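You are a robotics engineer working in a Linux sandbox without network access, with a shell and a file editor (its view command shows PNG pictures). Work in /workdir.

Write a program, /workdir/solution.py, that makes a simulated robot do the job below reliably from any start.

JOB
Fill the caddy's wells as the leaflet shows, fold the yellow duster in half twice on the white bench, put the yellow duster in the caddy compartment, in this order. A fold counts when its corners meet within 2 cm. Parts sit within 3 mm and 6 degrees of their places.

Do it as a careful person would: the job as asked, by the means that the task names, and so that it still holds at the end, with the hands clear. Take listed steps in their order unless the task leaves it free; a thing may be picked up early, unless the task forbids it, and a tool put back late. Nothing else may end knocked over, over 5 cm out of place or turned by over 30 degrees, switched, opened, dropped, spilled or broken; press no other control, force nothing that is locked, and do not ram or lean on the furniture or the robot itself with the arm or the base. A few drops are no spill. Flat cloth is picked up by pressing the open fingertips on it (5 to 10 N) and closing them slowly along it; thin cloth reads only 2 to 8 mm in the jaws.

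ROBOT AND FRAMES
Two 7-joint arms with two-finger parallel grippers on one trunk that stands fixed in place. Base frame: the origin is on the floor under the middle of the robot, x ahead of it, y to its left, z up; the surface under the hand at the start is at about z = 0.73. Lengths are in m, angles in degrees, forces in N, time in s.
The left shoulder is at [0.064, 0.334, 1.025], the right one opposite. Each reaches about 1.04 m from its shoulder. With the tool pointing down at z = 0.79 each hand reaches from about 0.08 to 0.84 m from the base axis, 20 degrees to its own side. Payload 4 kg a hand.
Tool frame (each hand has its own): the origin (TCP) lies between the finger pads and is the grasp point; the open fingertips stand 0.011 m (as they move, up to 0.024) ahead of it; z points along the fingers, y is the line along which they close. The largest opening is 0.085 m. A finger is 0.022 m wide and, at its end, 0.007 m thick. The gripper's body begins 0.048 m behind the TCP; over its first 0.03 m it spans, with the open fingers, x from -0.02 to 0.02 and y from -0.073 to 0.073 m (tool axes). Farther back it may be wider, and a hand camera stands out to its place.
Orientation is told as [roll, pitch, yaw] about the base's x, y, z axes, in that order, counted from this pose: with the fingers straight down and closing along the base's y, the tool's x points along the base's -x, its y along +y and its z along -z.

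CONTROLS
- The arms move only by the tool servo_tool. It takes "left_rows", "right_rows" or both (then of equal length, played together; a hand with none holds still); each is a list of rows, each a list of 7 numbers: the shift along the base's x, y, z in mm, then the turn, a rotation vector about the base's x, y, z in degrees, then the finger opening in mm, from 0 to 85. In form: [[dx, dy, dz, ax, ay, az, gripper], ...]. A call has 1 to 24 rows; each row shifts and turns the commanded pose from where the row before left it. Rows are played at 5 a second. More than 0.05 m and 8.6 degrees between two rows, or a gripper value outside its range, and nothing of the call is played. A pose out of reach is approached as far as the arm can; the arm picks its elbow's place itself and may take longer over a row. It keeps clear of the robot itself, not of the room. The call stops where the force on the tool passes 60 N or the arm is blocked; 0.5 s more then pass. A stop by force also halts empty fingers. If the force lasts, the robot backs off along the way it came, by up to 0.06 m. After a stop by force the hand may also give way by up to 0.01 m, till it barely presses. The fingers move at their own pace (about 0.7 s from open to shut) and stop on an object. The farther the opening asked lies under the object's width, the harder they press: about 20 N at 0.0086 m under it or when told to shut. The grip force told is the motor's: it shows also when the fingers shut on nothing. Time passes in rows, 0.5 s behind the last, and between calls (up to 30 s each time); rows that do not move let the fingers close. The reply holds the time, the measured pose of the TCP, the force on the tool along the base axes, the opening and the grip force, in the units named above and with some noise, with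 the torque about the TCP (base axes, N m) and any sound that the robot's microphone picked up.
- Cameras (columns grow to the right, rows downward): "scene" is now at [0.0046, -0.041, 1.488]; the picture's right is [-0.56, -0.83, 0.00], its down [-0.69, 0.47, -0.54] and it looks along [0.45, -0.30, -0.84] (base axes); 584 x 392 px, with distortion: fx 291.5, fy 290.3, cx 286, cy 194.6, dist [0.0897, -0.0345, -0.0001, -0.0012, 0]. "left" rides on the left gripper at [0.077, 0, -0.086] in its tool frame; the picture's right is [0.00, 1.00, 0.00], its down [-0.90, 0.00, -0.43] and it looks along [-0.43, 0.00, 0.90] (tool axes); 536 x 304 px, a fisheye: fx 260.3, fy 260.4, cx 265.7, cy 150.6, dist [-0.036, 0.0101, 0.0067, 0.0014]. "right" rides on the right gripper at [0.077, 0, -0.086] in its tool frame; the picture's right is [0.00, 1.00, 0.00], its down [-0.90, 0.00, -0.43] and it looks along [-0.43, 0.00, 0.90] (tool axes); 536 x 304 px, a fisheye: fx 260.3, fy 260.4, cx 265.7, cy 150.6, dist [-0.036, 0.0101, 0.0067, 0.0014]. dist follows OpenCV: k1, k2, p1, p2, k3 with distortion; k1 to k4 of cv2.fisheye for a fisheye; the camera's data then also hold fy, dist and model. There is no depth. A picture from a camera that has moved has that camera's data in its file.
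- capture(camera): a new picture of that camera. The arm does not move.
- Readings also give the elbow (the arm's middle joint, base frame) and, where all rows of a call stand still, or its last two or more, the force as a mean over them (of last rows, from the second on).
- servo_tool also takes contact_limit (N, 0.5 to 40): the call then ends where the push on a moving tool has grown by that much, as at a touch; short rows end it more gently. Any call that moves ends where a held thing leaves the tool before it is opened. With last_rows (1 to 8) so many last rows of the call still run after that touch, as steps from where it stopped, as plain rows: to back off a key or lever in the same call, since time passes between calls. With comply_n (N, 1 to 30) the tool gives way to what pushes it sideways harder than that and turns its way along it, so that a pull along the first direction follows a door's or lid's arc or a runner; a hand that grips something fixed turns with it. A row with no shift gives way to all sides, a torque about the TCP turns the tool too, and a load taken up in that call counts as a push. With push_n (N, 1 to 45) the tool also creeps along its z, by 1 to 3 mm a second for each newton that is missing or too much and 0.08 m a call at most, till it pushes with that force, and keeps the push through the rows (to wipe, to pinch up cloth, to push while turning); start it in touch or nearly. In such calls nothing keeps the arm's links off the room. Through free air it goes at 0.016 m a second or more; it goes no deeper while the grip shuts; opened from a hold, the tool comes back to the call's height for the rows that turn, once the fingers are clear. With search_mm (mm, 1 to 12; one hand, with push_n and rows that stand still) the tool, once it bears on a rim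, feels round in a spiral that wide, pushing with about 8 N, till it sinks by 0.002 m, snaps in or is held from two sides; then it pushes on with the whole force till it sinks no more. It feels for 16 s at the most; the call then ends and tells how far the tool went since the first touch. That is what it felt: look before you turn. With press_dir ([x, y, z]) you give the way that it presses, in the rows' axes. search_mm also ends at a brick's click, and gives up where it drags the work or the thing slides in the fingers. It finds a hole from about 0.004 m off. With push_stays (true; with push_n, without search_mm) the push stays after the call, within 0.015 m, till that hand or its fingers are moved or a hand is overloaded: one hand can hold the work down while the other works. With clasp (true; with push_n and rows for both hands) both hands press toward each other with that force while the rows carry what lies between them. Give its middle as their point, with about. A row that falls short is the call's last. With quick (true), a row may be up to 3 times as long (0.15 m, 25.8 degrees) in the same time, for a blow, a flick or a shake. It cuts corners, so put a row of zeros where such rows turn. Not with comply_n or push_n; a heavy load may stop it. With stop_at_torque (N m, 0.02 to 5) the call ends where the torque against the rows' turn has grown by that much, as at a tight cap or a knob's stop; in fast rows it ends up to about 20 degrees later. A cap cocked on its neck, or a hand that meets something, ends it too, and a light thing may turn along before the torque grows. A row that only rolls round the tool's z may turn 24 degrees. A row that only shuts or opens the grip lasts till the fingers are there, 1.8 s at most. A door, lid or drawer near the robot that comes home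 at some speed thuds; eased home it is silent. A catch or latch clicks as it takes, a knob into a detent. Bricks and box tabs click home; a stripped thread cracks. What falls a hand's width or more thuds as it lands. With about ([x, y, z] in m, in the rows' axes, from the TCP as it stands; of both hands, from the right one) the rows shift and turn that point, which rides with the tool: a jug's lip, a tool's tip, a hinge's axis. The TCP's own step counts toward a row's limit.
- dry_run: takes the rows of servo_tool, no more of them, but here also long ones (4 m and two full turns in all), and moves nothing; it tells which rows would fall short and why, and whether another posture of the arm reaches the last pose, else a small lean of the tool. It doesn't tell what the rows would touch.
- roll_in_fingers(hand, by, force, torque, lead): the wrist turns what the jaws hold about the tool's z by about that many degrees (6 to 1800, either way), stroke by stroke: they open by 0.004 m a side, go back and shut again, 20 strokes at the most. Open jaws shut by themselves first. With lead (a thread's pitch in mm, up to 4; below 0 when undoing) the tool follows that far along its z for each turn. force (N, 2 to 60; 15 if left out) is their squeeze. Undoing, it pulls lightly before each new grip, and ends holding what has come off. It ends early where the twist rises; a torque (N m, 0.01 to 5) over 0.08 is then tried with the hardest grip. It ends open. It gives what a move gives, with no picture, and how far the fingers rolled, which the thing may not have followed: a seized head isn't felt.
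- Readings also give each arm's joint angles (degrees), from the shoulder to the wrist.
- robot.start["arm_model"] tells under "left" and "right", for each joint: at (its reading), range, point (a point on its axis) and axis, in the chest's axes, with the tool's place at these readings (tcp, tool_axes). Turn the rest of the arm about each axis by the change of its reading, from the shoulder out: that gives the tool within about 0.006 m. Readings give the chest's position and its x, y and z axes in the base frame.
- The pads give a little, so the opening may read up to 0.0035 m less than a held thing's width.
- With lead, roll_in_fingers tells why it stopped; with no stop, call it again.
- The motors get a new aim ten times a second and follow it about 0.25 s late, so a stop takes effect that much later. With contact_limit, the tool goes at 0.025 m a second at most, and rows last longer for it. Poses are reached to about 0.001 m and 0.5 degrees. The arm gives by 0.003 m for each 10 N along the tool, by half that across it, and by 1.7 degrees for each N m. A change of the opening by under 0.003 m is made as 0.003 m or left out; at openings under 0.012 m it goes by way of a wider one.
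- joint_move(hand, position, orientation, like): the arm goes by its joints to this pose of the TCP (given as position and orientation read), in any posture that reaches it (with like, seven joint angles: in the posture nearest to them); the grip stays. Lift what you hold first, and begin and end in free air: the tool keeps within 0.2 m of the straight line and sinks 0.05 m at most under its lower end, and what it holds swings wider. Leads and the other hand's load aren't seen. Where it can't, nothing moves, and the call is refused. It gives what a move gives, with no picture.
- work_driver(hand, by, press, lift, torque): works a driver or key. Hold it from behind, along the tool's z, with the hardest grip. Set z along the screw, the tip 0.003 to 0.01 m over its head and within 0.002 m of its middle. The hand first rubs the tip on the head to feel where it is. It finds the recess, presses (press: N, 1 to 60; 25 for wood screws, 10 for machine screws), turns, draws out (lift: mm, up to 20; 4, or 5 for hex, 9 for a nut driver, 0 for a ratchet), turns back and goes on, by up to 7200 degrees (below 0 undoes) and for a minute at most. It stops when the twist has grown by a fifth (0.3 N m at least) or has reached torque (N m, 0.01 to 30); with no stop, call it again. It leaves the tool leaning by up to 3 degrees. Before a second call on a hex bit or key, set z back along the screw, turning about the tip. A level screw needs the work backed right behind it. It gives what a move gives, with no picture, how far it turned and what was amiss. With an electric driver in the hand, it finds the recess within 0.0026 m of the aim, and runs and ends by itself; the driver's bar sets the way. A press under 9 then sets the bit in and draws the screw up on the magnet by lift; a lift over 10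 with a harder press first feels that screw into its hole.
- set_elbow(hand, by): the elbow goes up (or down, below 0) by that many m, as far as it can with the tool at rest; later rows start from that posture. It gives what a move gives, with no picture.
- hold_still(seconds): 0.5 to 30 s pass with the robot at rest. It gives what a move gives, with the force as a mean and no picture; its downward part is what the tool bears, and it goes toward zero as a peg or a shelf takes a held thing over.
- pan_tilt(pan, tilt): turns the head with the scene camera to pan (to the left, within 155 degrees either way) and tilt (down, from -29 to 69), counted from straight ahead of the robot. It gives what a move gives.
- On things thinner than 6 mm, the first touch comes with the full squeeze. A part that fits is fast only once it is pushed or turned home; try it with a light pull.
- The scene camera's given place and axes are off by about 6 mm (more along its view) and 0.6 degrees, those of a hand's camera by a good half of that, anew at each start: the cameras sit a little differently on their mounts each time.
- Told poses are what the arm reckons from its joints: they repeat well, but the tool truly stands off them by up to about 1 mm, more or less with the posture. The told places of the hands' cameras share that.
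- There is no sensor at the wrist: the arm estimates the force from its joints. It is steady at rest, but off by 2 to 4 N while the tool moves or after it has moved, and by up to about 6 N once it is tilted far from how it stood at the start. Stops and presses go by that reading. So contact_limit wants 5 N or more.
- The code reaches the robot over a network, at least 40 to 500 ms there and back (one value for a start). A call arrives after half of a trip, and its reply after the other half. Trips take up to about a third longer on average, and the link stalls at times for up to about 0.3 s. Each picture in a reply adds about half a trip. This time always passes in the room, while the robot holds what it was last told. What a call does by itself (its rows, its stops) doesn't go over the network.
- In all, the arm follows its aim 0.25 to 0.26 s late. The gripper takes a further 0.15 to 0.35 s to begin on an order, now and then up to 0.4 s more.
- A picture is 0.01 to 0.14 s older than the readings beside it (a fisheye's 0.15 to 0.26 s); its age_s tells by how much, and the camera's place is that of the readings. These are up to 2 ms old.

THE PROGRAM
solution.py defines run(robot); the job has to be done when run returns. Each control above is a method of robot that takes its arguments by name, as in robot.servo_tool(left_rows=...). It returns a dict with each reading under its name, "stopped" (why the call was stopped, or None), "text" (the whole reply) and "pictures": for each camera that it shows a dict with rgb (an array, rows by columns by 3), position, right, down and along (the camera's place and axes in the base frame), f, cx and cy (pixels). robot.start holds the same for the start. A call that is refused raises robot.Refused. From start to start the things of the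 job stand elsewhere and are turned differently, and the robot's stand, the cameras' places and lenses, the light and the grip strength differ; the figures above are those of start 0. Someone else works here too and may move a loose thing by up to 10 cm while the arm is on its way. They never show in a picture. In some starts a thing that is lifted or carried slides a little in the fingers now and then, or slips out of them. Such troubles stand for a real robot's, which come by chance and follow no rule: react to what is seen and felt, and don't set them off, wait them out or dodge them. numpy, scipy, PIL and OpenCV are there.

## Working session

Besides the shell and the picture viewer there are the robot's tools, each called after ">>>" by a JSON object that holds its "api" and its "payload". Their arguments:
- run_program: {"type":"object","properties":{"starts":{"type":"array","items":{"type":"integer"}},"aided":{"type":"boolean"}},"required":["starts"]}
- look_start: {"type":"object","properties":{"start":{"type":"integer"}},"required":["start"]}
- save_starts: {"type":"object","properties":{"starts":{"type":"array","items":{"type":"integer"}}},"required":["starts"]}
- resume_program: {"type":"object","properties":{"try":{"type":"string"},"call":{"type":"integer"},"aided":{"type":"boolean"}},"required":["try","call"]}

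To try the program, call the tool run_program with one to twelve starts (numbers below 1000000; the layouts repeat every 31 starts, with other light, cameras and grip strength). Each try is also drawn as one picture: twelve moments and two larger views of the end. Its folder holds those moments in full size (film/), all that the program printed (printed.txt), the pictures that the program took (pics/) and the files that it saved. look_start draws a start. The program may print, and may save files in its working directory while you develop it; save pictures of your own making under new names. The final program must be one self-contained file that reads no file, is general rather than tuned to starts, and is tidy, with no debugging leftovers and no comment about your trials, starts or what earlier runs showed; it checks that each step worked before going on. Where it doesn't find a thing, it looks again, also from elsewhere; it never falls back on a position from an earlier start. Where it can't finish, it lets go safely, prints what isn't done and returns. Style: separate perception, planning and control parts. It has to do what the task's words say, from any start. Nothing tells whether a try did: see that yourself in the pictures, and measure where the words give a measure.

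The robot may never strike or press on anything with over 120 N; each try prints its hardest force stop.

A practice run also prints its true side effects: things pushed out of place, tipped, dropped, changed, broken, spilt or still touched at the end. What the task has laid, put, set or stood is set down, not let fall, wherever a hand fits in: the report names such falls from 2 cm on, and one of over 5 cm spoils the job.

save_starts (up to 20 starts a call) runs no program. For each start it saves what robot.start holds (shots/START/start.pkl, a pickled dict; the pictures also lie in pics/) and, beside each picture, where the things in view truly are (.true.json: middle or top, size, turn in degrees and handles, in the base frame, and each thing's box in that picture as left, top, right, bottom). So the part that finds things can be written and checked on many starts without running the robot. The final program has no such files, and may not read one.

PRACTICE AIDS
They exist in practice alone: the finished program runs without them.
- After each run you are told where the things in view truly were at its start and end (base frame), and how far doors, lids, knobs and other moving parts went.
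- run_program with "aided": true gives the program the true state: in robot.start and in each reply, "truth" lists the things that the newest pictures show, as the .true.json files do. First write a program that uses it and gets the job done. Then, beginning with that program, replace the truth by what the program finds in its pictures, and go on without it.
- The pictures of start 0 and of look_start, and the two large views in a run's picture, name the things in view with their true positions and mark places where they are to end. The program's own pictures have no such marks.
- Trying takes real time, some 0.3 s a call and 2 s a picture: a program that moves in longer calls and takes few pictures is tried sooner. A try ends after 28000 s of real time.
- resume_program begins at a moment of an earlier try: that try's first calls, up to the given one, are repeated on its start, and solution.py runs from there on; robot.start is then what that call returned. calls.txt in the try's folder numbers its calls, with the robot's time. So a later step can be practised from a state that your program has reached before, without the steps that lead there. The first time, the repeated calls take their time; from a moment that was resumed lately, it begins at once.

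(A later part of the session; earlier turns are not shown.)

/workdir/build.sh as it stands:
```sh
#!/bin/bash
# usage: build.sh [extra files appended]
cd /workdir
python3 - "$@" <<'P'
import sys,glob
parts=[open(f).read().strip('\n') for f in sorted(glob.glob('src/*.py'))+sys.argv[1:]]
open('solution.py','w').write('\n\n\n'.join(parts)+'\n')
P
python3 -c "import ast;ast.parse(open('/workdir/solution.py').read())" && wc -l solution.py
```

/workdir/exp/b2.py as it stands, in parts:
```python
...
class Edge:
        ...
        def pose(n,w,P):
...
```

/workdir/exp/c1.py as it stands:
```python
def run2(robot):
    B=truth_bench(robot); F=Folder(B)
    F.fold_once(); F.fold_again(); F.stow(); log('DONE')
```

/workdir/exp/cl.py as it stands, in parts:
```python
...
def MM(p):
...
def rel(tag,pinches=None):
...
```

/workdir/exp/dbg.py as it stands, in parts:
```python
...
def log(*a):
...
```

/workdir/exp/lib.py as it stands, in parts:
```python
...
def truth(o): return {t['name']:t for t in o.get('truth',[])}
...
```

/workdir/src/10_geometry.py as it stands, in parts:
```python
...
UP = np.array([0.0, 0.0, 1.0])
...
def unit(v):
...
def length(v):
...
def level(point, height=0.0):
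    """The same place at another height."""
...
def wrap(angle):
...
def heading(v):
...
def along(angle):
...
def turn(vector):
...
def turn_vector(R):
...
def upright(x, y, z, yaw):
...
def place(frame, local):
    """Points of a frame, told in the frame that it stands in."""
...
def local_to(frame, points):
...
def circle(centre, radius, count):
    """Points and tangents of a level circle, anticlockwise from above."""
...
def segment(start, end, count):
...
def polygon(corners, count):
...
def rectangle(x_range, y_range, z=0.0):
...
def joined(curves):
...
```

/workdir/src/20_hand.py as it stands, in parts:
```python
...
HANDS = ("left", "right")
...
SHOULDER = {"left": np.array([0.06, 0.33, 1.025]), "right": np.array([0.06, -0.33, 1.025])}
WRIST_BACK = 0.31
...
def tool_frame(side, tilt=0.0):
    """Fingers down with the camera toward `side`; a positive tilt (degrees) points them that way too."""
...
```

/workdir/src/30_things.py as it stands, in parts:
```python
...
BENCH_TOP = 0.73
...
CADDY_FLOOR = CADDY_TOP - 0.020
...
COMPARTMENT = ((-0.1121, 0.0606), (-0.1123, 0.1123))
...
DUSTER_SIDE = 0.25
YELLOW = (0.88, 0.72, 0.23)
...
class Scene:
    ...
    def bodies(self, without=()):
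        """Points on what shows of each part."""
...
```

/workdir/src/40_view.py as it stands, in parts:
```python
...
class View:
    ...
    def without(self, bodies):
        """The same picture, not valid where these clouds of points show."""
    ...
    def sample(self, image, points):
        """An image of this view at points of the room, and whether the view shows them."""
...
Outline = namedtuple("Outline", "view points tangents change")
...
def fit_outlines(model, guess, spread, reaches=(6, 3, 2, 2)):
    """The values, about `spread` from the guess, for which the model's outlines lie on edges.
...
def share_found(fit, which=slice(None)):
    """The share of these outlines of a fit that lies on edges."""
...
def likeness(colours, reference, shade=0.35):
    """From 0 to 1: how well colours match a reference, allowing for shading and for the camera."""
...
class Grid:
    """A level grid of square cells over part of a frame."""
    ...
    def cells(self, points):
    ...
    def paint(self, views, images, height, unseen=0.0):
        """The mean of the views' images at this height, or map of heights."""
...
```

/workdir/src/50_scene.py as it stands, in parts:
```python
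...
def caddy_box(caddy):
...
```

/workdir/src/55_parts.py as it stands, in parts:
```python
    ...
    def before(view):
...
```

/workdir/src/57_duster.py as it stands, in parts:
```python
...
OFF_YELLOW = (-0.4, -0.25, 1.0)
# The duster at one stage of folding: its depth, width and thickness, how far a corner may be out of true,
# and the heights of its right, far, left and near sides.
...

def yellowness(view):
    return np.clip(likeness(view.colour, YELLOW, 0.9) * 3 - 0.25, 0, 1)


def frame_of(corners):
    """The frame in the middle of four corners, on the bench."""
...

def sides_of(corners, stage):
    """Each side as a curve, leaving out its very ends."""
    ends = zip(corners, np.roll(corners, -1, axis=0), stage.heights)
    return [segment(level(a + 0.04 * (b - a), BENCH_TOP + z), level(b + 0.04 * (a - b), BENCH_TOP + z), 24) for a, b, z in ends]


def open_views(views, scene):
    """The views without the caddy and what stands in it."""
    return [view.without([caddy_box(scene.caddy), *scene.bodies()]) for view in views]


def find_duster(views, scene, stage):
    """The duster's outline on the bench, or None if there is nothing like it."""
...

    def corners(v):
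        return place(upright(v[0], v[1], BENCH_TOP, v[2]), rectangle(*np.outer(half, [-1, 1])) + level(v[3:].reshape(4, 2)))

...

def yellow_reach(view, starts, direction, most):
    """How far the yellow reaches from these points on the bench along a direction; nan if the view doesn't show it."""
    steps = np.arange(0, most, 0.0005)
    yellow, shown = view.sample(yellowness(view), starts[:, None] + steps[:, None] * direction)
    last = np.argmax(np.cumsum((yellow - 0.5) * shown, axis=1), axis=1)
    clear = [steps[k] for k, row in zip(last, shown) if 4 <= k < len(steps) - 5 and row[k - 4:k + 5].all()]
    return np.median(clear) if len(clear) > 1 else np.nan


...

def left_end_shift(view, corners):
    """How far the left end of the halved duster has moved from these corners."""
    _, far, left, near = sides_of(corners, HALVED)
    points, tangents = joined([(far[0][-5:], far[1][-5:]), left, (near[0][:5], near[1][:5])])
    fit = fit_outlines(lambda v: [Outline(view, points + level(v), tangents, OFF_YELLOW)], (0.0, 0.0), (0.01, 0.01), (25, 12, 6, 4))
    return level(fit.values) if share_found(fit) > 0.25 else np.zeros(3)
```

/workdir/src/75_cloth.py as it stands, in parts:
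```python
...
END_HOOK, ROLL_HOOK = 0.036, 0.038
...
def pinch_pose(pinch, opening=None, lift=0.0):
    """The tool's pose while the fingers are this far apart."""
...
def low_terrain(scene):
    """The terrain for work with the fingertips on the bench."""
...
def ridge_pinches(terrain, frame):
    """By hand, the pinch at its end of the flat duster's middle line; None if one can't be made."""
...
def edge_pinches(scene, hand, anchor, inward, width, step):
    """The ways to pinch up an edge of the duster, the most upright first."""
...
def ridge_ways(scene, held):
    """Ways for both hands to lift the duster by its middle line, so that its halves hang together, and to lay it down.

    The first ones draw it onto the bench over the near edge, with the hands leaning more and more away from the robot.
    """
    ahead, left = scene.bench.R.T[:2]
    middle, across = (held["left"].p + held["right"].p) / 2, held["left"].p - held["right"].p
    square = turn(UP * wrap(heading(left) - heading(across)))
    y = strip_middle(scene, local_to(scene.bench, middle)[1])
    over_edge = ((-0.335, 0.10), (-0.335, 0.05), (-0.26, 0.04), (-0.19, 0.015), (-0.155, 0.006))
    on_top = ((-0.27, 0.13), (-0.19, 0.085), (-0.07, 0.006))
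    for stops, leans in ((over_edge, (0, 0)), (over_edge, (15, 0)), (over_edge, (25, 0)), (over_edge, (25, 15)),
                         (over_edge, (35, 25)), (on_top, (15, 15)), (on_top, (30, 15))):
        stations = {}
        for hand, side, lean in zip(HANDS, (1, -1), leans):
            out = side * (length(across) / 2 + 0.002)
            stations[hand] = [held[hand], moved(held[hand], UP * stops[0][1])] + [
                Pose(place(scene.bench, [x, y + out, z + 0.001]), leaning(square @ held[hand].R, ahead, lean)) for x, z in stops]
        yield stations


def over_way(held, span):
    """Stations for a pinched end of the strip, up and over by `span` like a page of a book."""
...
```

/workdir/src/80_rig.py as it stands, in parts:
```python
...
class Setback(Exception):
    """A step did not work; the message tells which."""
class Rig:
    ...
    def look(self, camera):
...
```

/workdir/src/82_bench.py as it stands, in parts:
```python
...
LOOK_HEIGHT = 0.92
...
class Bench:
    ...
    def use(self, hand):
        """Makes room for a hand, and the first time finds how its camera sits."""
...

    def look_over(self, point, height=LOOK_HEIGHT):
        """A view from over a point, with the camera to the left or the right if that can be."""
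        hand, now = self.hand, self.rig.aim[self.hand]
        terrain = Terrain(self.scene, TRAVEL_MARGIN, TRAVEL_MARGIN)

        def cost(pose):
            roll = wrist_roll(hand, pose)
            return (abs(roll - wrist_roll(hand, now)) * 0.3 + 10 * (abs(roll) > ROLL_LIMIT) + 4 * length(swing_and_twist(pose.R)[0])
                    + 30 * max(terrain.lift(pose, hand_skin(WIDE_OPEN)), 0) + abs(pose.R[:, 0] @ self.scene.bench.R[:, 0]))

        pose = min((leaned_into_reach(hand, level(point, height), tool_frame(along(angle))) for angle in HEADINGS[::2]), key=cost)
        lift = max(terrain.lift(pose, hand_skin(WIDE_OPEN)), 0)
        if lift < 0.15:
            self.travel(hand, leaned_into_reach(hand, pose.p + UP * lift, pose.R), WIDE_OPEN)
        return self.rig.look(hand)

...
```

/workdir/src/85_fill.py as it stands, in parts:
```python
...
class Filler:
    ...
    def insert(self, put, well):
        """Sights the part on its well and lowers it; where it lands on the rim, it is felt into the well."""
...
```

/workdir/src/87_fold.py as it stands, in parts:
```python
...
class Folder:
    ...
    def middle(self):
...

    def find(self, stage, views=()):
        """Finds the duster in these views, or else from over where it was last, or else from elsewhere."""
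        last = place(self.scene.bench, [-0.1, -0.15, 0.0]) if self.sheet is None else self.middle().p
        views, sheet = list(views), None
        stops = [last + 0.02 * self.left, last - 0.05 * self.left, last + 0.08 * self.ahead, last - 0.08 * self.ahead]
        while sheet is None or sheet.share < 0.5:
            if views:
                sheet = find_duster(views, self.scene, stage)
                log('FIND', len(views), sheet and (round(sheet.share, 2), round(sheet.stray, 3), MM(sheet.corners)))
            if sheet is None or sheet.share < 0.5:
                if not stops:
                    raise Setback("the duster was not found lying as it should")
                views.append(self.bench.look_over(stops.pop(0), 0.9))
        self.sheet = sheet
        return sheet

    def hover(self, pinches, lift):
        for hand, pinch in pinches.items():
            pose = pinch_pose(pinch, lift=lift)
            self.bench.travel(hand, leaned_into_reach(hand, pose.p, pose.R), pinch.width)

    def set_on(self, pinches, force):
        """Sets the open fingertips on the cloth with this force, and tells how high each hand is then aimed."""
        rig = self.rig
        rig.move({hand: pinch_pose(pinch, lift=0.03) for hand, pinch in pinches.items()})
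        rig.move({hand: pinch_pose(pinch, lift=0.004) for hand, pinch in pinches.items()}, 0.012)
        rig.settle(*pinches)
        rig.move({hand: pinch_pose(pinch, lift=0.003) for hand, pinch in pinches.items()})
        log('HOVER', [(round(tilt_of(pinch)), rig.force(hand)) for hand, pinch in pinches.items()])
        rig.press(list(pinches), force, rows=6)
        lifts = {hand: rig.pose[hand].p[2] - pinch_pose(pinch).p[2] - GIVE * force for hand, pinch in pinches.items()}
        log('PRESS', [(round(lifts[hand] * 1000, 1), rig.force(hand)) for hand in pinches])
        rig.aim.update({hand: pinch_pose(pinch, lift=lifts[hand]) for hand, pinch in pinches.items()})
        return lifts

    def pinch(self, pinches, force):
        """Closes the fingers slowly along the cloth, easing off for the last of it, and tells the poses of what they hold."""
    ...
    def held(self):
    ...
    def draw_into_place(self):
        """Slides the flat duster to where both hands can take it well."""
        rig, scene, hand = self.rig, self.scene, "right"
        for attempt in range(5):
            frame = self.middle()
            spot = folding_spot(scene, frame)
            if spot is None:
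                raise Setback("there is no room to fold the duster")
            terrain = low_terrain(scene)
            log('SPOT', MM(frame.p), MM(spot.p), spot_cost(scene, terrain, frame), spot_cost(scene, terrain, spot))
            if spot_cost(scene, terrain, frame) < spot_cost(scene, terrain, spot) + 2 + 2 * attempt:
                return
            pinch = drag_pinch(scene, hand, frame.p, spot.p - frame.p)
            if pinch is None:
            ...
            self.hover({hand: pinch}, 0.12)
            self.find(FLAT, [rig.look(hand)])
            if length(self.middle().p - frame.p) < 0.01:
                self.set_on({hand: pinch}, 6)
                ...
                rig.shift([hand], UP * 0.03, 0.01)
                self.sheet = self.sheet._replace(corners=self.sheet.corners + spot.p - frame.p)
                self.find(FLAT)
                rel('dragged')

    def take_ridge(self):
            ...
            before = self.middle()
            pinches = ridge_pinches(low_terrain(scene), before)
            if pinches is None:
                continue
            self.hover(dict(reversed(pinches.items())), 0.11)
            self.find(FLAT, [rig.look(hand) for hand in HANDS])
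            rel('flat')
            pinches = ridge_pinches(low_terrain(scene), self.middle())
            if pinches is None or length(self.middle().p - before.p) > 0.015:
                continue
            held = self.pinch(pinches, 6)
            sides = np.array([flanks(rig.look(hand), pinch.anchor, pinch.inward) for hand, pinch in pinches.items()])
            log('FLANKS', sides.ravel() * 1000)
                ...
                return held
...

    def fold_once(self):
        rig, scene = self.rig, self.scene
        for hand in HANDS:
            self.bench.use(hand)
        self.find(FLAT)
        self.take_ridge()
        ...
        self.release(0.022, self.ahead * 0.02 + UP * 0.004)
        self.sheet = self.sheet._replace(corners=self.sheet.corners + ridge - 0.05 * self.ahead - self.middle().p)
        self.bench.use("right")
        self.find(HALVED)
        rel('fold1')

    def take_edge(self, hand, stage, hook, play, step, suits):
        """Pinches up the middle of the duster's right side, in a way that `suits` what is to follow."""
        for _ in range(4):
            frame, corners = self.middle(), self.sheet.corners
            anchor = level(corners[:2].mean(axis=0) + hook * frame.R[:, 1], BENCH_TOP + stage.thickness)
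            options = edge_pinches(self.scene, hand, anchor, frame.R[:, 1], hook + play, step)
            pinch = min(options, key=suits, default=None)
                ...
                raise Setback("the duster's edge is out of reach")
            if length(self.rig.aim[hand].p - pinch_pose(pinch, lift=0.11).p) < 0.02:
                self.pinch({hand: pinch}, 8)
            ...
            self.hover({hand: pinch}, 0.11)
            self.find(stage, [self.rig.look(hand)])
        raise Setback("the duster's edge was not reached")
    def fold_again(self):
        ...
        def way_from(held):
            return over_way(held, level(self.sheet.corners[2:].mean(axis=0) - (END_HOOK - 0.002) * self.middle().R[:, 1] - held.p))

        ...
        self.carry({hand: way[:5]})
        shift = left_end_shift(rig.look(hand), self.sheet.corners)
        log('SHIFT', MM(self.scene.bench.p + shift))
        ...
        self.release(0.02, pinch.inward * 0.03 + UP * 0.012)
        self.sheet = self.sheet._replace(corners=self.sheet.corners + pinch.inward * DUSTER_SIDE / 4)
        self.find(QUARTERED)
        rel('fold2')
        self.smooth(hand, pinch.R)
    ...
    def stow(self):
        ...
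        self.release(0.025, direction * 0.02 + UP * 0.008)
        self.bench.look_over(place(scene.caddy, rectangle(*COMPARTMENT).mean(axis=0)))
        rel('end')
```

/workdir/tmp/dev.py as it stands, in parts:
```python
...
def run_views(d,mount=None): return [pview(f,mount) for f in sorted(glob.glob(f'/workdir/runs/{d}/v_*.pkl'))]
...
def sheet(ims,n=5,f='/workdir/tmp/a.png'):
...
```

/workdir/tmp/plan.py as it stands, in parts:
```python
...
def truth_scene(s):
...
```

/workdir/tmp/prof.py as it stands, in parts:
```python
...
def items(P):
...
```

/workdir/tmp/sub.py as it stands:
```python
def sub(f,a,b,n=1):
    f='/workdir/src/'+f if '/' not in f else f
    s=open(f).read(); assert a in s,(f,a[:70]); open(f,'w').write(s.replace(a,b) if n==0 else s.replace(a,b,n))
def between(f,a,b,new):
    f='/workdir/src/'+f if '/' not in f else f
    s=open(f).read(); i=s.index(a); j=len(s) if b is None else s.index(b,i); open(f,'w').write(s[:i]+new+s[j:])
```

View /workdir/tmp/a.png

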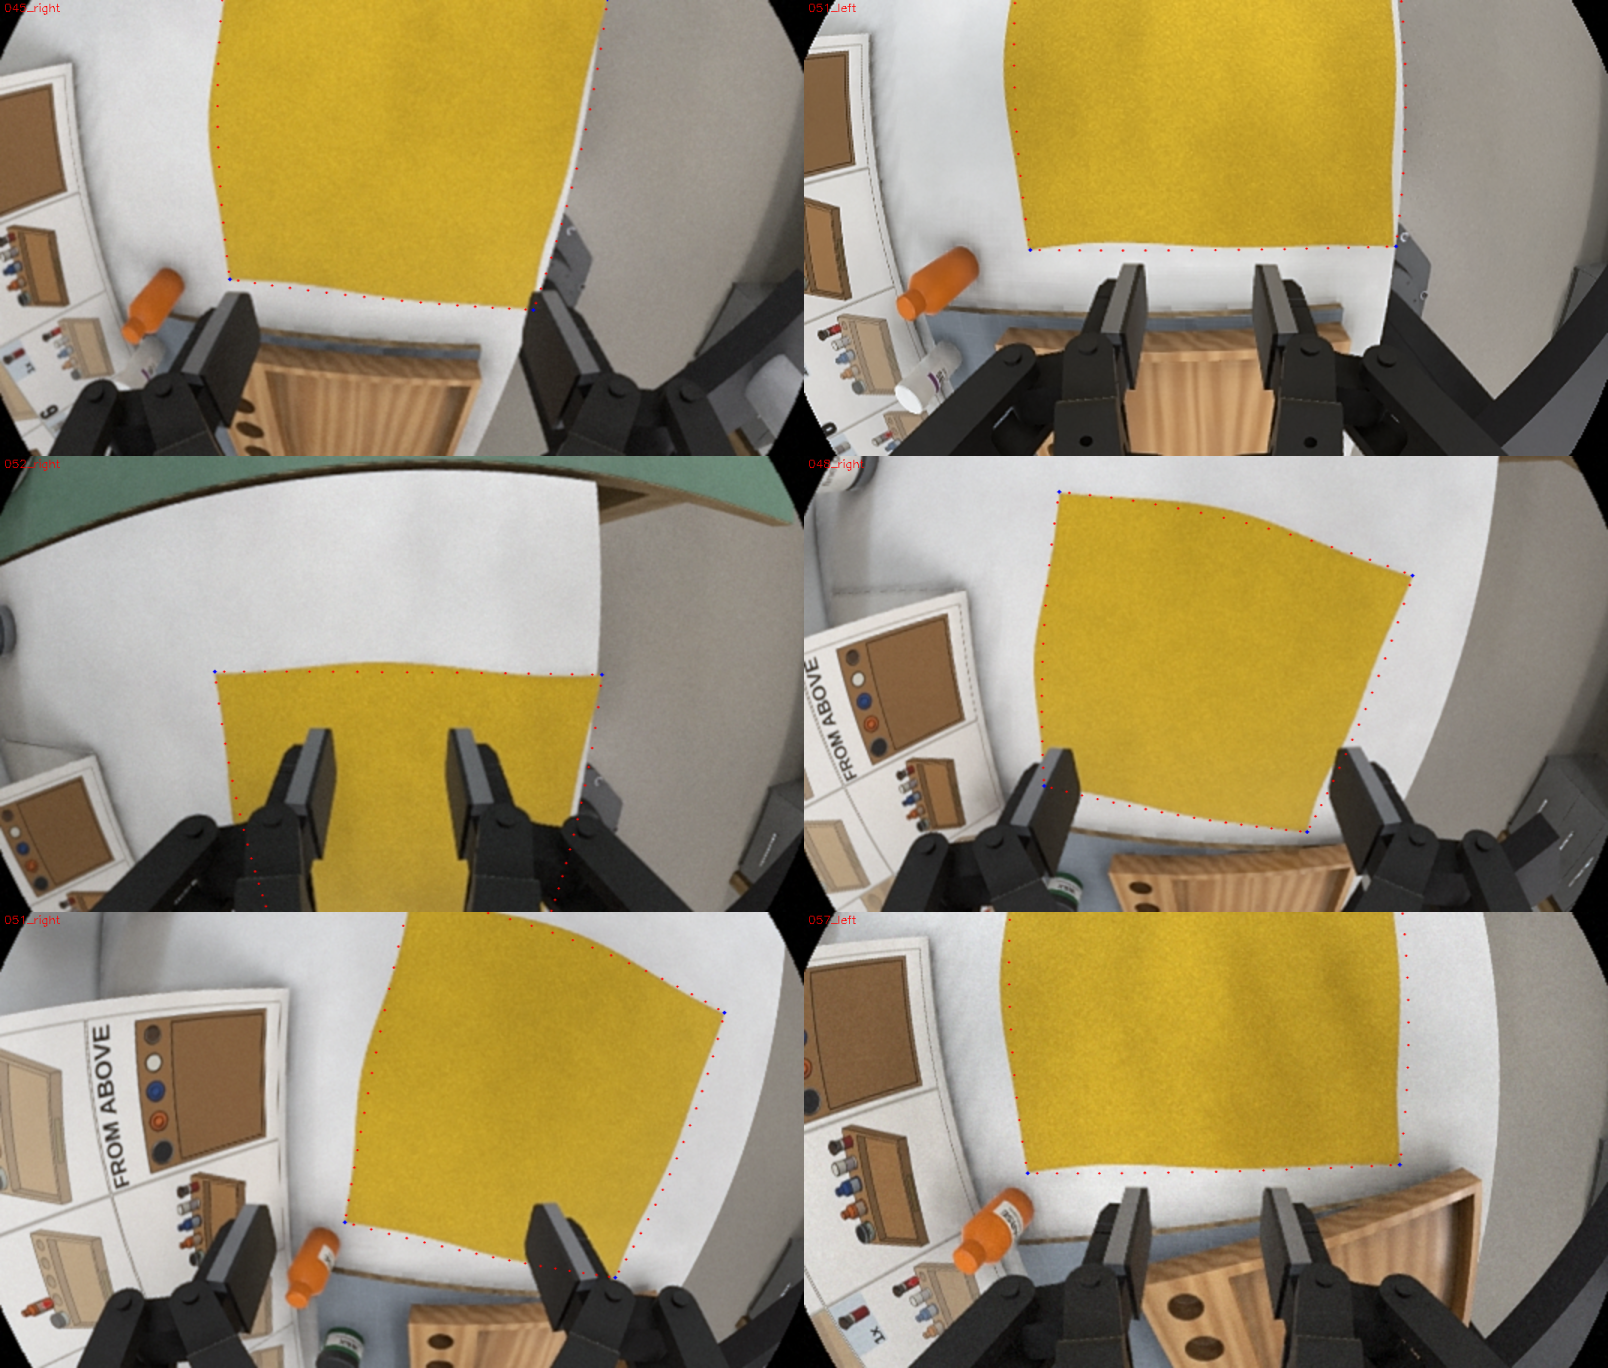

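```bash
cd /workdir && PYTHONPATH=tmp python3 - <<'E'
from sub import *
f='57_duster.py'
between(f,"# The duster at one stage","def yellowness","""# The duster at one stage of folding: its depth, width and thickness, how far its rim may be out of true,
# and the heights of its right, far, left and near sides.
Stage = namedtuple("Stage", "depth width thickness slack heights")
FLAT = Stage(DUSTER_SIDE, DUSTER_SIDE, 0.001, 0.002, (0.001, 0.001, 0.001, 0.001))
HALVED = Stage(0.118, DUSTER_SIDE, 0.002, 0.003, (0.003, 0.006, 0.003, 0.002))
QUARTERED = Stage(0.120, 0.125, 0.004, 0.003, (0.009, 0.008, 0.004, 0.003))
# corners: near right, far right, far left, near left; waves: how far each side bulges at three places;
# share: how much of the sides lies on edges; stray: by how much the yellow differs from the outline's area.
Sheet = namedtuple("Sheet", "corners waves share stray")


""")
between(f,"def sides_of","def open_views",'''def sides_of(corners, waves, stage):
    """Each side as a curve."""
    sides = []
    for a, b, wave, z in zip(corners, np.roll(corners, -1, axis=0), waves, stage.heights):
        points, tangents = segment(level(a, BENCH_TOP + z), level(b, BENCH_TOP + z), 28)
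        bulge = np.interp(np.arange(28) + 0.5, np.linspace(0, 28, 5), [0.0, *wave, 0.0])
        sides.append((points + bulge[:, None] * np.cross(tangents, UP), tangents))
    return sides


''')
between(f,"    def corners(v):","def yellow_reach",'''    def shape(v):
        square = rectangle(*np.outer(half, [-1, 1]))
        return place(upright(v[0], v[1], BENCH_TOP, v[2]), square + level(v[3:11].reshape(4, 2))), v[11:].reshape(4, 3)

    def model(v):
        rim = joined(sides_of(*shape(v), stage))
        return [Outline(view, *rim, OFF_YELLOW) for view in views]

    fit = fit_outlines(model, [*middle[:2], yaw] + [0.0] * 20, [0.006, 0.006, 0.04] + [stage.slack] * 20, (14, 10, 7, 5, 4))
    outline = np.column_stack(grid.cells(model(fit.values)[0].points))[:, ::-1].astype(np.int32)
    inside = cv2.fillPoly(np.zeros(grid.shape, np.uint8), [outline], 1)
    near = cv2.dilate(inside, np.ones((61, 61), np.uint8)) > cv2.dilate(inside, np.ones((5, 5), np.uint8))
    stray = np.sum(near & (yellow > 0.75)) + np.sum((cv2.erode(inside, np.ones((5, 5), np.uint8)) > 0) & (yellow < 0.25))
    return Sheet(*shape(fit.values), share_found(fit), stray / inside.sum())


''')
sub(f,'''def left_end_shift(view, corners):
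    """How far the left end of the halved duster has moved from these corners."""
    _, far, left, near = sides_of(corners, HALVED)''','''def left_end_shift(view, sheet):
    """How far the left end of the halved duster has moved since it was found."""
    _, far, left, near = sides_of(sheet.corners, sheet.waves, HALVED)''')
f='87_fold.py'
sub(f,"left_end_shift(rig.look(hand), self.sheet.corners)","left_end_shift(rig.look(hand), self.sheet)")
sub(f,"""                views.append(self.bench.look_over(stops.pop(0), 0.9))""","""                self.bench.use("right")
                views.append(self.bench.look_over(stops.pop(0), 0.93))""")
sub(f,"""        for hand in HANDS:
            self.bench.use(hand)
        self.find(FLAT)""","""        self.bench.use("left")
        self.find(FLAT)""")
sub(f,"""            pinches = ridge_pinches(low_terrain(scene), before)
            if pinches is None:
                continue
            self.hover(dict(reversed(pinches.items())), 0.11)
            self.find(FLAT, [rig.look(hand) for hand in HANDS])
            rel('flat')
            pinches = ridge_pinches(low_terrain(scene), self.middle())
            if pinches is None or length(self.middle().p - before.p) > 0.015:
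                continue
""","""            pinches = ridge_pinches(low_terrain(scene), before)
            if pinches is None:
                continue
            self.hover(dict(reversed(pinches.items())), 0.11)
            self.find(FLAT, [rig.look(hand) for hand in HANDS])
            rel('flat')
            pinches = ridge_pinches(low_terrain(scene), self.middle())
            if pinches is None or not self.is_over(pinches):
                continue
""")
sub(f,"""    def set_on(self""","""    def is_over(self, pinches):
        return all(length(level(self.rig.aim[hand].p - pinch_pose(pinch).p)) < 0.02
                   and length(turn_vector(self.rig.aim[hand].R @ pinch_pose(pinch).R.T)) < 0.3 for hand, pinch in pinches.items())

    def set_on(self""")
sub(f,"if length(self.rig.aim[hand].p - pinch_pose(pinch, lift=0.11).p) < 0.02:","if attempt and self.is_over({hand: pinch}):")
sub(f,"""        for _ in range(4):
            frame, corners = self.middle(), self.sheet.corners
            anchor = level(corners[:2].mean(axis=0) + hook * frame.R[:, 1], BENCH_TOP + stage.thickness)
            options = edge_pinches(self.scene, hand, anchor, frame.R[:, 1], hook + play, step)""","""        for attempt in range(4):
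            corners = self.sheet.corners
            inward = unit(corners[3] - corners[0]) if stage is HALVED else self.middle().R[:, 1]
            anchor = level(corners[:2].mean(axis=0) + hook * inward, BENCH_TOP + stage.thickness)
            options = edge_pinches(self.scene, hand, anchor, inward, hook + play, step)""")
sub(f,"""            return over_way(held, level(self.sheet.corners[2:].mean(axis=0) - (END_HOOK - 0.002) * self.middle().R[:, 1] - held.p))""",
"""            span = self.sheet.corners[3] - self.sheet.corners[0]
            return over_way(held, span - (2 * END_HOOK - 0.002) * unit(span))""")
sub(f,"""            if length(self.middle().p - frame.p) < 0.01:""","""            if length(self.middle().p - frame.p) < 0.01 and self.is_over({hand: pinch}):""")
f='75_cloth.py'
sub(f,"""        yield stations
""","""        wrists = [pose.p - WRIST_BACK * pose.R[:, 2] for pose in stations["left"][2:]]
        if length(level(wrists - SHOULDER["right"])).min() > 0.21:
            yield stations
""")
E
cat > tmp/t6.py <<'E'
from plan import *
for s in (0,1,2,3,5,9,13,24):
    sc=truth_scene(s); V=[v for v in run_views(f'027_start{s}') if 'find' in v.by or 'take_ridge' in v.by or 'draw_into_place' in v.by]
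    G=[[v] for v in V[:2]]+[[a,b] for a,b in zip(V,V[1:]) if 'left' in a.tag]; o=[]
    for g in G:
        t0=time.time(); sh=find_duster(g,sc,FLAT); c=np.array(g[-1].truth['yellow duster']['own_corners'])[[1,2,3,0]]
        o.append('%.2f %s'%(sh.share,((sh.corners-c)@sc.bench.R)[:,:2].__mul__(1000).round().astype(int).ravel()))
    print(s,*o,(sh.waves*1000).round().astype(int).ravel(),round(time.time()-t0,1))
E
python3 tmp/t6.py
```

```text
0 0.77 [ 6 -4  4 -2  3 -2  6 -2] 0.85 [ 0  0 -1 -8 10 -7 11 -1] [-1  3 -1 -1  4 -1  0  1  0  1  0 -3] 0.2
1 0.78 [ 3  1  0 -3 10 -5 11  2] 0.80 [  1  -1  -3 -11  10 -10  12   0] [-2  3 -1  0  0  0  0  0  0  1  0 -3] 0.2
2 0.82 [ 1  2 -2 -6  8 -5 10  0] 0.78 [ 2  1 -1 -6  7 -4  9 -1] [-1  4  0  0  0  0  0  1  0  0  0 -2] 0.2
3 0.85 [ 1  1 -1 -8 10 -7 12  0] 0.94 [ 0  1 -2 -8  8 -7 11  0] 0.73 [ 3  0  0 -6  9 -5 11 -1] [-1  4 -1 -1  4 -2 -2  1  0  0  0 -2] 0.2
5 0.80 [ 1  0 -1 -4  7 -5  9  1] 0.84 [ 1 -1 -2 -7  6 -7  9  0] 0.66 [ 1  0 -1 -7  9 -5 10 -1] [-1  4 -1 -2  5 -1  0  1  0  0 -1 -1] 0.2
9 0.83 [ 4 -2  1 -7  9 -6 10 -1] 0.84 [ 1 -1 -1 -9  9 -8 11 -1] [-1  1  0  0  0  0 -1  1  1  0  0 -3] 0.2
13 0.75 [ 4 -4  3 -3  3 -3  6 -3] 0.88 [ 7 -7  7 -1  1 -1  4 -4] 0.68 [ 2  1 -1 -6  7 -5 10 -2] [-1  4 -1 -1  4 -2 -2  1  0  1  0 -3] 0.2
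24 0.81 [ 7 -3  5  0  3 -1  6 -2] 0.73 [ 3  0  2 -3  7 -2  8  0] 0.77 [ 2  0  0 -8  8 -3  9  0] [-1  4 -1 -1  4 -2 -2  0  0  0  1 -2] 0.2
```

```bash
cd /workdir && cat > tmp/t7.py <<'E'
from plan import *
ims=[]
for s in (24,5):
    sc=truth_scene(s); V=[v for v in run_views(f'027_start{s}') if 'find' in v.by or 'take_ridge' in v.by or 'draw_into_place' in v.by]
    g=[[a,b] for a,b in zip(V,V[1:]) if 'left' in a.tag][0]; sh=find_duster(g,sc,FLAT); c=np.array(g[-1].truth['yellow duster']['own_corners'])
    G=Grid(frame_of(c[[1,2,3,0]]),(-.16,.16),(-.16,.16),0.0005)
    im=np.stack([G.paint(g,[v.colour[...,k] for v in g],0.731) for k in (2,1,0)],-1); im=np.clip(im*220,0,255).astype(np.uint8)
    for P,col in ((polygon(c,17)[0],(0,0,255)),(c,(255,0,0)),(joined(sides_of(sh.corners,sh.waves,FLAT))[0],(0,160,0))):
        for q in np.column_stack(G.cells(P)): cv2.circle(im,(int(q[1]),int(q[0])),2,col,-1)
    ims.append(im[::-1,::-1].copy()); print(np.round(local_to(G.frame,c)*1000),np.round(local_to(G.frame,sh.corners)*1000))
sheet(ims,2)
E
python3 tmp/t7.py
```

```text
[[-126.  127.  731.]
 [-126. -123.  731.]
 [ 126. -126.  731.]
 [ 126.  122.  731.]] [[-124. -124.  730.]
 [ 126. -133.  730.]
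 [ 133.  118.  730.]
 [-117.  125.  730.]]
[[-126.  126.  731.]
 [-126. -124.  731.]
 [ 126. -126.  731.]
 [ 126.  124.  731.]] [[-125. -123.  730.]
 [ 125. -133.  730.]
 [ 135.  119.  730.]
 [-116.  125.  730.]]
```

View /workdir/tmp/a.png

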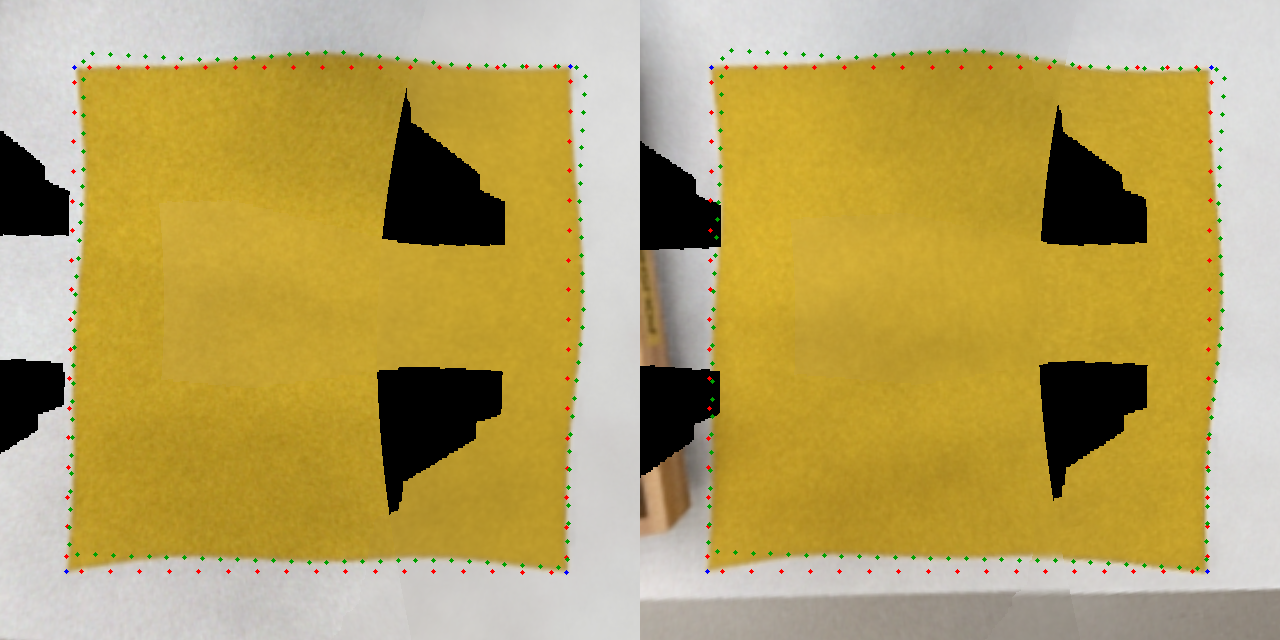

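```bash
cd /workdir && cat > src/57_duster.py <<'E'
# --------------------------------------------------------------------------------------
# Perception: the duster
# --------------------------------------------------------------------------------------

DIAGONALS = rectangle((-1.0, 1.0), (-1.0, 1.0))
# The duster at one stage of folding: its depth and width, and the height of its top.
Stage = namedtuple("Stage", "depth width top")
FLAT = Stage(DUSTER_SIDE, DUSTER_SIDE, BENCH_TOP + 0.001)
HALVED = Stage(0.118, DUSTER_SIDE, BENCH_TOP + 0.002)
QUARTERED = Stage(0.120, 0.125, BENCH_TOP + 0.004)
STOWED = QUARTERED._replace(top=CADDY_FLOOR + 0.004)
# corners: near right, far right, far left, near left; shown: which of them were in plain view;
# area: which cells of the bench's grid are yellow (1), are not (0) or were not seen (nan).
Sheet = namedtuple("Sheet", "corners shown area")


def yellowness(view):
    return np.clip(likeness(view.colour, YELLOW, 0.9) * 3 - 0.25, 0, 1)


def bench_grid(scene):
    return Grid(scene.bench, (-0.34, 0.2), (-0.4, 0.4), 0.00125)


def yellow_area(views, scene, stage):
    """The largest yellow patch, seen from above."""
    hiding = scene.bodies() + [caddy_box(scene.caddy)] * (stage is not STOWED)
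    yellow = bench_grid(scene).paint([view.without(hiding) for view in views], map(yellowness, views), stage.top, np.nan)
    patches = cv2.morphologyEx((yellow > 0.5).astype(np.uint8), cv2.MORPH_OPEN, np.ones((2, 2), np.uint8), anchor=(0, 0))
    groups, _ = ndimage.label(cv2.dilate(patches, np.ones((21, 21), np.uint8)))
    largest = np.argmax(np.bincount((groups * patches).ravel(), minlength=2)[1:]) + 1
    return np.where(np.isnan(yellow), np.nan, ndimage.binary_fill_holes((groups == largest) & (yellow > 0.5)))


def corner_of(grid, area, direction, among=True):
    """The yellow that lies farthest in a direction, and whether all around it was seen."""
    reach = np.where((area == 1) & among, grid.points @ unit(direction), -np.inf)
    corner = grid.points[reach >= reach.max() - 0.0012].mean(axis=0) + 0.0012 * unit(direction)
    return level(corner, BENCH_TOP), not np.isnan(area[length(grid.points - corner) < 0.008]).any()


def find_duster(views, scene, stage):
    """The duster as these views show it; None if they show next to nothing of it."""
    grid, area = bench_grid(scene), yellow_area(views, scene, stage)
    if np.nansum(area) * grid.cell ** 2 < 0.003:
        return None
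    _, _, angle = cv2.minAreaRect(grid.local[area == 1][:, :2].astype(np.float32))
    axes = grid.frame.R @ turn(UP * wrap(4 * np.radians(angle)) / 4)
    corners, shown = zip(*(corner_of(grid, area, axes @ diagonal) for diagonal in DIAGONALS))
    return Sheet(np.array(corners), np.array(shown), area)


def frame_of(corners):
    """The frame in the middle of four corners."""
    left = corners[2] + corners[3] - corners[0] - corners[1]
    return upright(*corners.mean(axis=0), heading(left) - np.pi / 2)


def lies_as_before(sheet, before):
    """Whether the duster is where it was, in all that was seen both times."""
    differ, common = (cv2.erode(cells.astype(np.uint8), np.ones((4, 4), np.uint8)).sum()
                      for cells in (abs(sheet.area - before.area) == 1, sheet.area + before.area == 2))
    return differ < 0.02 * common


def size_errors(sheet, stage):
    """By how much the right, far, left and near sides are longer than they should be."""
    return length(sheet.corners - np.roll(sheet.corners, -1, axis=0)) - [stage.depth, stage.width] * 2


def yellow_reach(view, starts, direction, most):
    """How far the yellow reaches from these points on the bench along a direction; nan if the view doesn't show it."""
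    steps = np.arange(0, most, 0.0005)
    yellow, shown = view.sample(yellowness(view), starts[:, None] + steps[:, None] * direction)
    last = np.argmax(np.cumsum((yellow - 0.5) * shown, axis=1), axis=1)
    clear = [steps[k] for k, row in zip(last, shown) if 4 <= k < len(steps) - 5 and row[k - 4:k + 5].all()]
    return np.median(clear) if len(clear) > 1 else np.nan


def flanks(view, anchor, inward):
    """How far the duster reaches to either side of a pinch on its middle line."""
    starts = anchor + np.outer(np.linspace(-0.008, 0.012, 7), inward)
    return np.array([0.06 + yellow_reach(view, starts + 0.06 * side, side, 0.09) for side in np.outer([1, -1], np.cross(inward, UP))])


def left_end_shift(view, scene, sheet):
    """How far the left end of the halved duster has moved since it was found."""
    grid, area, axes = bench_grid(scene), yellow_area([view], scene, HALVED), frame_of(sheet.corners).R
    for k in (3, 2):
        near = length(level(grid.points - sheet.corners[k])) < 0.04
        if np.any(near & (area == 1)):
            corner, shown = corner_of(grid, area, axes @ DIAGONALS[k], near)
            if shown:
                return corner - sheet.corners[k]
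    return np.zeros(3)
E
PYTHONPATH=tmp python3 - <<'E'
from sub import *
f='82_bench.py'
sub(f,'''    def look_over(self, point, height=LOOK_HEIGHT):
        """A view from over a point, with the camera to the left or the right if that can be."""''','''    def look_over(self, point, height=LOOK_HEIGHT, local=(0.0, 0.0, 0.0)):
        """A view with a point of the tool over a point, and with the camera to the left or the right if that can be."""''')
sub(f,"level(point, height), tool_frame(along(angle))) for","level(point, height), tool_frame(along(angle)), local) for")
f='87_fold.py'
between(f,"    def find(self","    def hover",'''    def find(self, stage, near):
        """Finds all four corners of the duster, from over a point and if need be from elsewhere."""
        self.bench.use("right")
        views, points = [], [near] + [near + 0.07 * way for way in (-self.left, self.ahead, -self.ahead, self.left)]
        for _ in range(6):
            views.append(self.bench.look_over(points.pop(0), BENCH_TOP, (-0.035, 0.0, 0.1 + 0.6 * stage.width)))
            self.sheet = find_duster(views, self.scene, stage)
            log('FIND', len(views), self.sheet and (self.sheet.shown * 1, MM(self.sheet.corners), (size_errors(self.sheet, stage) * 1000).round()))
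            if self.sheet is not None and self.sheet.shown.all():
                return
            if self.sheet is not None:
                points.insert(0, (self.sheet.corners[~self.sheet.shown].mean(axis=0) + self.middle().p) / 2 + 0.3 * (points[0] - near))
            points.append(points[0])
        if self.sheet is None:
            raise Setback("the duster was not found")

    def glance(self, stage, hands):
        """Looks from where these hands are whether the duster has been moved, and if so finds it anew."""
        sheet = find_duster([self.rig.look(hand) for hand in hands], self.scene, stage)
        log('GLANCE', sheet and (sheet.shown * 1, MM(sheet.corners), lies_as_before(sheet, self.sheet)))
        if sheet is not None and sheet.shown.all():
            self.sheet = sheet
        elif sheet is None or not lies_as_before(sheet, self.sheet):
            self.find(stage, frame_of((sheet or self.sheet).corners).p)

''')
sub(f,"""            self.find(FLAT, [rig.look(hand)])
""","""            self.glance(FLAT, [hand])
""")
sub(f,"""                self.sheet = self.sheet._replace(corners=self.sheet.corners + spot.p - frame.p)
                self.find(FLAT)
""","""                self.find(FLAT, spot.p)
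""")
sub(f,"self.find(FLAT, [rig.look(hand) for hand in HANDS])","self.glance(FLAT, HANDS)")
sub(f,"""        self.bench.use("left")
        self.find(FLAT)
""","""        self.bench.use("left")
        self.find(FLAT, place(scene.bench, [-0.09, -0.15, 0.0]))
""")
sub(f,"""        self.sheet = self.sheet._replace(corners=self.sheet.corners + ridge - 0.05 * self.ahead - self.middle().p)
        self.bench.use("right")
        self.find(HALVED)
""","""        self.find(HALVED, ridge - 0.05 * self.ahead)
""")
sub(f,"BENCH_TOP + stage.thickness)","stage.top)")
sub(f,"self.find(stage, [self.rig.look(hand)])","self.glance(stage, [hand])")
sub(f,"left_end_shift(rig.look(hand), self.sheet)","left_end_shift(rig.look(hand), self.scene, self.sheet)")
sub(f,"""        self.sheet = self.sheet._replace(corners=self.sheet.corners + pinch.inward * DUSTER_SIDE / 4)
        self.find(QUARTERED)
""","""        self.find(QUARTERED, self.middle().p + pinch.inward * DUSTER_SIDE / 4)
""")
sub(f,"""        self.find(QUARTERED)
        rel('stroked')""","""        self.find(QUARTERED, self.middle().p)
        rel('stroked')""")
sub(f,"""        self.bench.look_over(place(scene.caddy, rectangle(*COMPARTMENT).mean(axis=0)))
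""","""        self.find(STOWED, place(scene.caddy, rectangle(*COMPARTMENT).mean(axis=0)))
""")
sub(f,"flanks(rig.look(hand), pinch.anchor, pinch.inward) for hand, pinch in pinches.items()","flanks(rig.look(hand), pinch.anchor, unit(before.p - level(pinch.anchor, BENCH_TOP))) for hand, pinch in pinches.items()")
sub(f,"unit(before.p - level(pinch.anchor, BENCH_TOP))","unit(level(self.middle().p - pinch.anchor))")
E
cat > tmp/t6.py <<'E'
from plan import *
for s in (0,1,2,3,5,9,13,24):
    sc=truth_scene(s); V=[v for v in run_views(f'027_start{s}') if 'find' in v.by or 'take_ridge' in v.by or 'draw_into_place' in v.by]
    G=[[v] for v in V[:2]]+[[a,b] for a,b in zip(V,V[1:]) if 'left' in a.tag]; o=[]; last=None
    for g in G:
        t0=time.time(); sh=find_duster(g,sc,FLAT); c=np.array(g[-1].truth['yellow duster']['own_corners'])[[1,2,3,0]]
        o.append('%s %s %s'%(sh.shown*1,((sh.corners-c)@sc.bench.R)[:,:2].__mul__(1000).round().astype(int).ravel(),last and lies_as_before(sh,last))); last=sh
    print(s,*o,round(time.time()-t0,1))
E
python3 tmp/t6.py
```

```text
0 [0 0 1 1] [13 59  0 27 -1 -2  1 -2] None [1 1 0 0] [  0   1  -1   1 -29  -3  14  -3] True 0.1
1 [0 1 0 0] [  4  18  -2   0 -23  -9   7 -32] None [1 0 0 0] [   2    1  -21   -1 -114  -34    8  -40] True 0.1
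2 [1 0 0 1] [  1   3  -2   9  -4 -11   3  -2] None [1 1 0 1] [   3    3   -3    2 -125    1    2   -2] True 0.1
3 [1 0 0 0] [ 1  2 -2  3 -3 -2 24 -3] None [1 0 0 1] [  1   3 -80  -2 -61  -5   2  -1] True [1 1 1 1] [ 1  2 -2  2  1 -1  3 -1] False 0.1
5 [1 0 0 0] [  1   1  -1   8  -2  -7   6 -45] None [1 1 0 0] [   1    1   -1    2 -129  -34    6  -50] True [1 1 1 1] [ 1  1 -2  2  0 -1  2 -1] False 0.1
9 [0 0 0 1] [  7  65  -1   0   1 -23   3  -1] None [1 0 0 1] [   2    1 -158   -6  -62   -7    3   -2] True 0.1
13 [0 0 1 1] [ 2  1  6 58 -3 -4  2 -2] None [0 0 1 0] [10 40 17 99 -2 -2  1 -8] True [1 1 1 1] [ 2  2 -1  1 -1 -2  1 -1] False 0.1
24 [0 0 1 1] [ 1 65 -6 58 -1 -3  2 -2] None [1 0 1 1] [   2    2 -141  -15   -1   -1    2   -1] True [1 1 1 1] [ 2  0 -2  1 -1 -2  2 -1] False 0.1
```

```bash
cd /workdir && PYTHONPATH=tmp python3 - <<'E'
from sub import *
f='57_duster.py'
sub(f,"+ 0.0012 * unit(direction)","+ 0.003 * unit(direction)")
sub(f,"""    corners, shown = zip(*(corner_of(grid, area, axes @ diagonal) for diagonal in DIAGONALS))
    return Sheet(np.array(corners), np.array(shown), area)
""","""    corners, shown = map(np.array, zip(*(corner_of(grid, area, axes @ diagonal) for diagonal in DIAGONALS)))
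    if shown.sum() >= 2:
        model = DIAGONALS * [stage.depth / 2, stage.width / 2, 0.0]
        model, middle = model - model[shown].mean(axis=0), corners[shown].mean(axis=0)
        yaw = np.arctan2(np.cross(model, corners - middle)[shown, 2].sum(), np.sum((model * (corners - middle))[shown]))
        corners[~shown] = place(upright(*middle, yaw), model)[~shown]
    return Sheet(corners, shown, area)
""")
sub(f,"# corners: near right, far right, far left, near left; shown: which of them were in plain view;","# corners: near right, far right, far left, near left; shown: which of them were in plain view, not inferred;")
f='87_fold.py'
between(f,"    def find(self","    def glance",'''    def find(self, stage, near):
        """Finds the duster's corners from over a point; the more often it has to look elsewhere, the fewer will do."""
        self.bench.use("right")
        views, aside = [], [0 * UP, 0 * UP, -self.left, self.ahead, -self.ahead, self.left]
        for way, enough in zip(aside, (4, 3, 2, 2, 2, 1)):
            views.append(self.bench.look_over(near + 0.08 * way, BENCH_TOP, (-0.035, 0.0, 0.1 + 0.6 * stage.width)))
            self.sheet = find_duster(views, self.scene, stage)
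            log('FIND', len(views), self.sheet and (self.sheet.shown * 1, MM(self.sheet.corners), (size_errors(self.sheet, stage) * 1000).round()))
            if self.sheet is not None:
                if self.sheet.shown.sum() >= enough:
                    return
                near = (self.sheet.corners.sum(axis=0) + self.sheet.corners[~self.sheet.shown].sum(axis=0)) / (8 - self.sheet.shown.sum())
        raise Setback("the duster was not found")

''')
E
python3 tmp/t6.py | cut -c1-170; ./build.sh exp/dbg.py exp/cl.py exp/c1.py
```

```text
0 [0 0 1 1] [-2 -1 -3 -1  0 -1  0 -1] None [1 1 0 0] [-1  0  0 -1  2  0  4  1] True 0.1
1 [0 1 0 0] [  3  17  -1  -1 -22  -8   6 -31] None [1 0 0 0] [   1    0  -19   -3 -113  -33    7  -38] True 0.1
2 [1 0 0 1] [ 0  2 -2  1 -1  2  2 -1] None [1 1 0 1] [ 1  2 -1  1 -1  3  0 -1] True 0.1
3 [1 0 0 0] [-1  1 -1  1 -2 -1 22 -1] None [1 0 0 0] [  0   2 -79  -3 -59  -3   1   0] True [1 1 1 1] [ 0  0 -1  1  2  0  2  1] False 0.1
5 [1 0 0 0] [  0   0   0   7  -1  -6   5 -43] None [1 1 0 0] [ 0 -1  0  1  1  0  3  0] True [1 1 1 1] [ 0  0 -1  1  1  0  0  1] False 0.1
9 [0 0 0 1] [  6  63   1  -1   2 -22   1   0] None [1 0 0 1] [ 1  0 -1  0  0  1  2 -1] True 0.1
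13 [0 0 1 1] [-3 -1 -6 -3 -1 -2  1 -1] None [0 0 1 0] [ 9 39 19 98 -1  0  0 -7] True [1 1 1 1] [ 1  1  0  0  0 -1  0  0] False 0.1
24 [0 0 1 1] [-2 -2 -4 -2  0 -1  1 -1] None [1 0 1 1] [ 1  0 -2  0  0  0  1  0] True [1 1 1 1] [ 1 -1  0 -1  0  0  0  0] False 0.1
2306 solution.py
```

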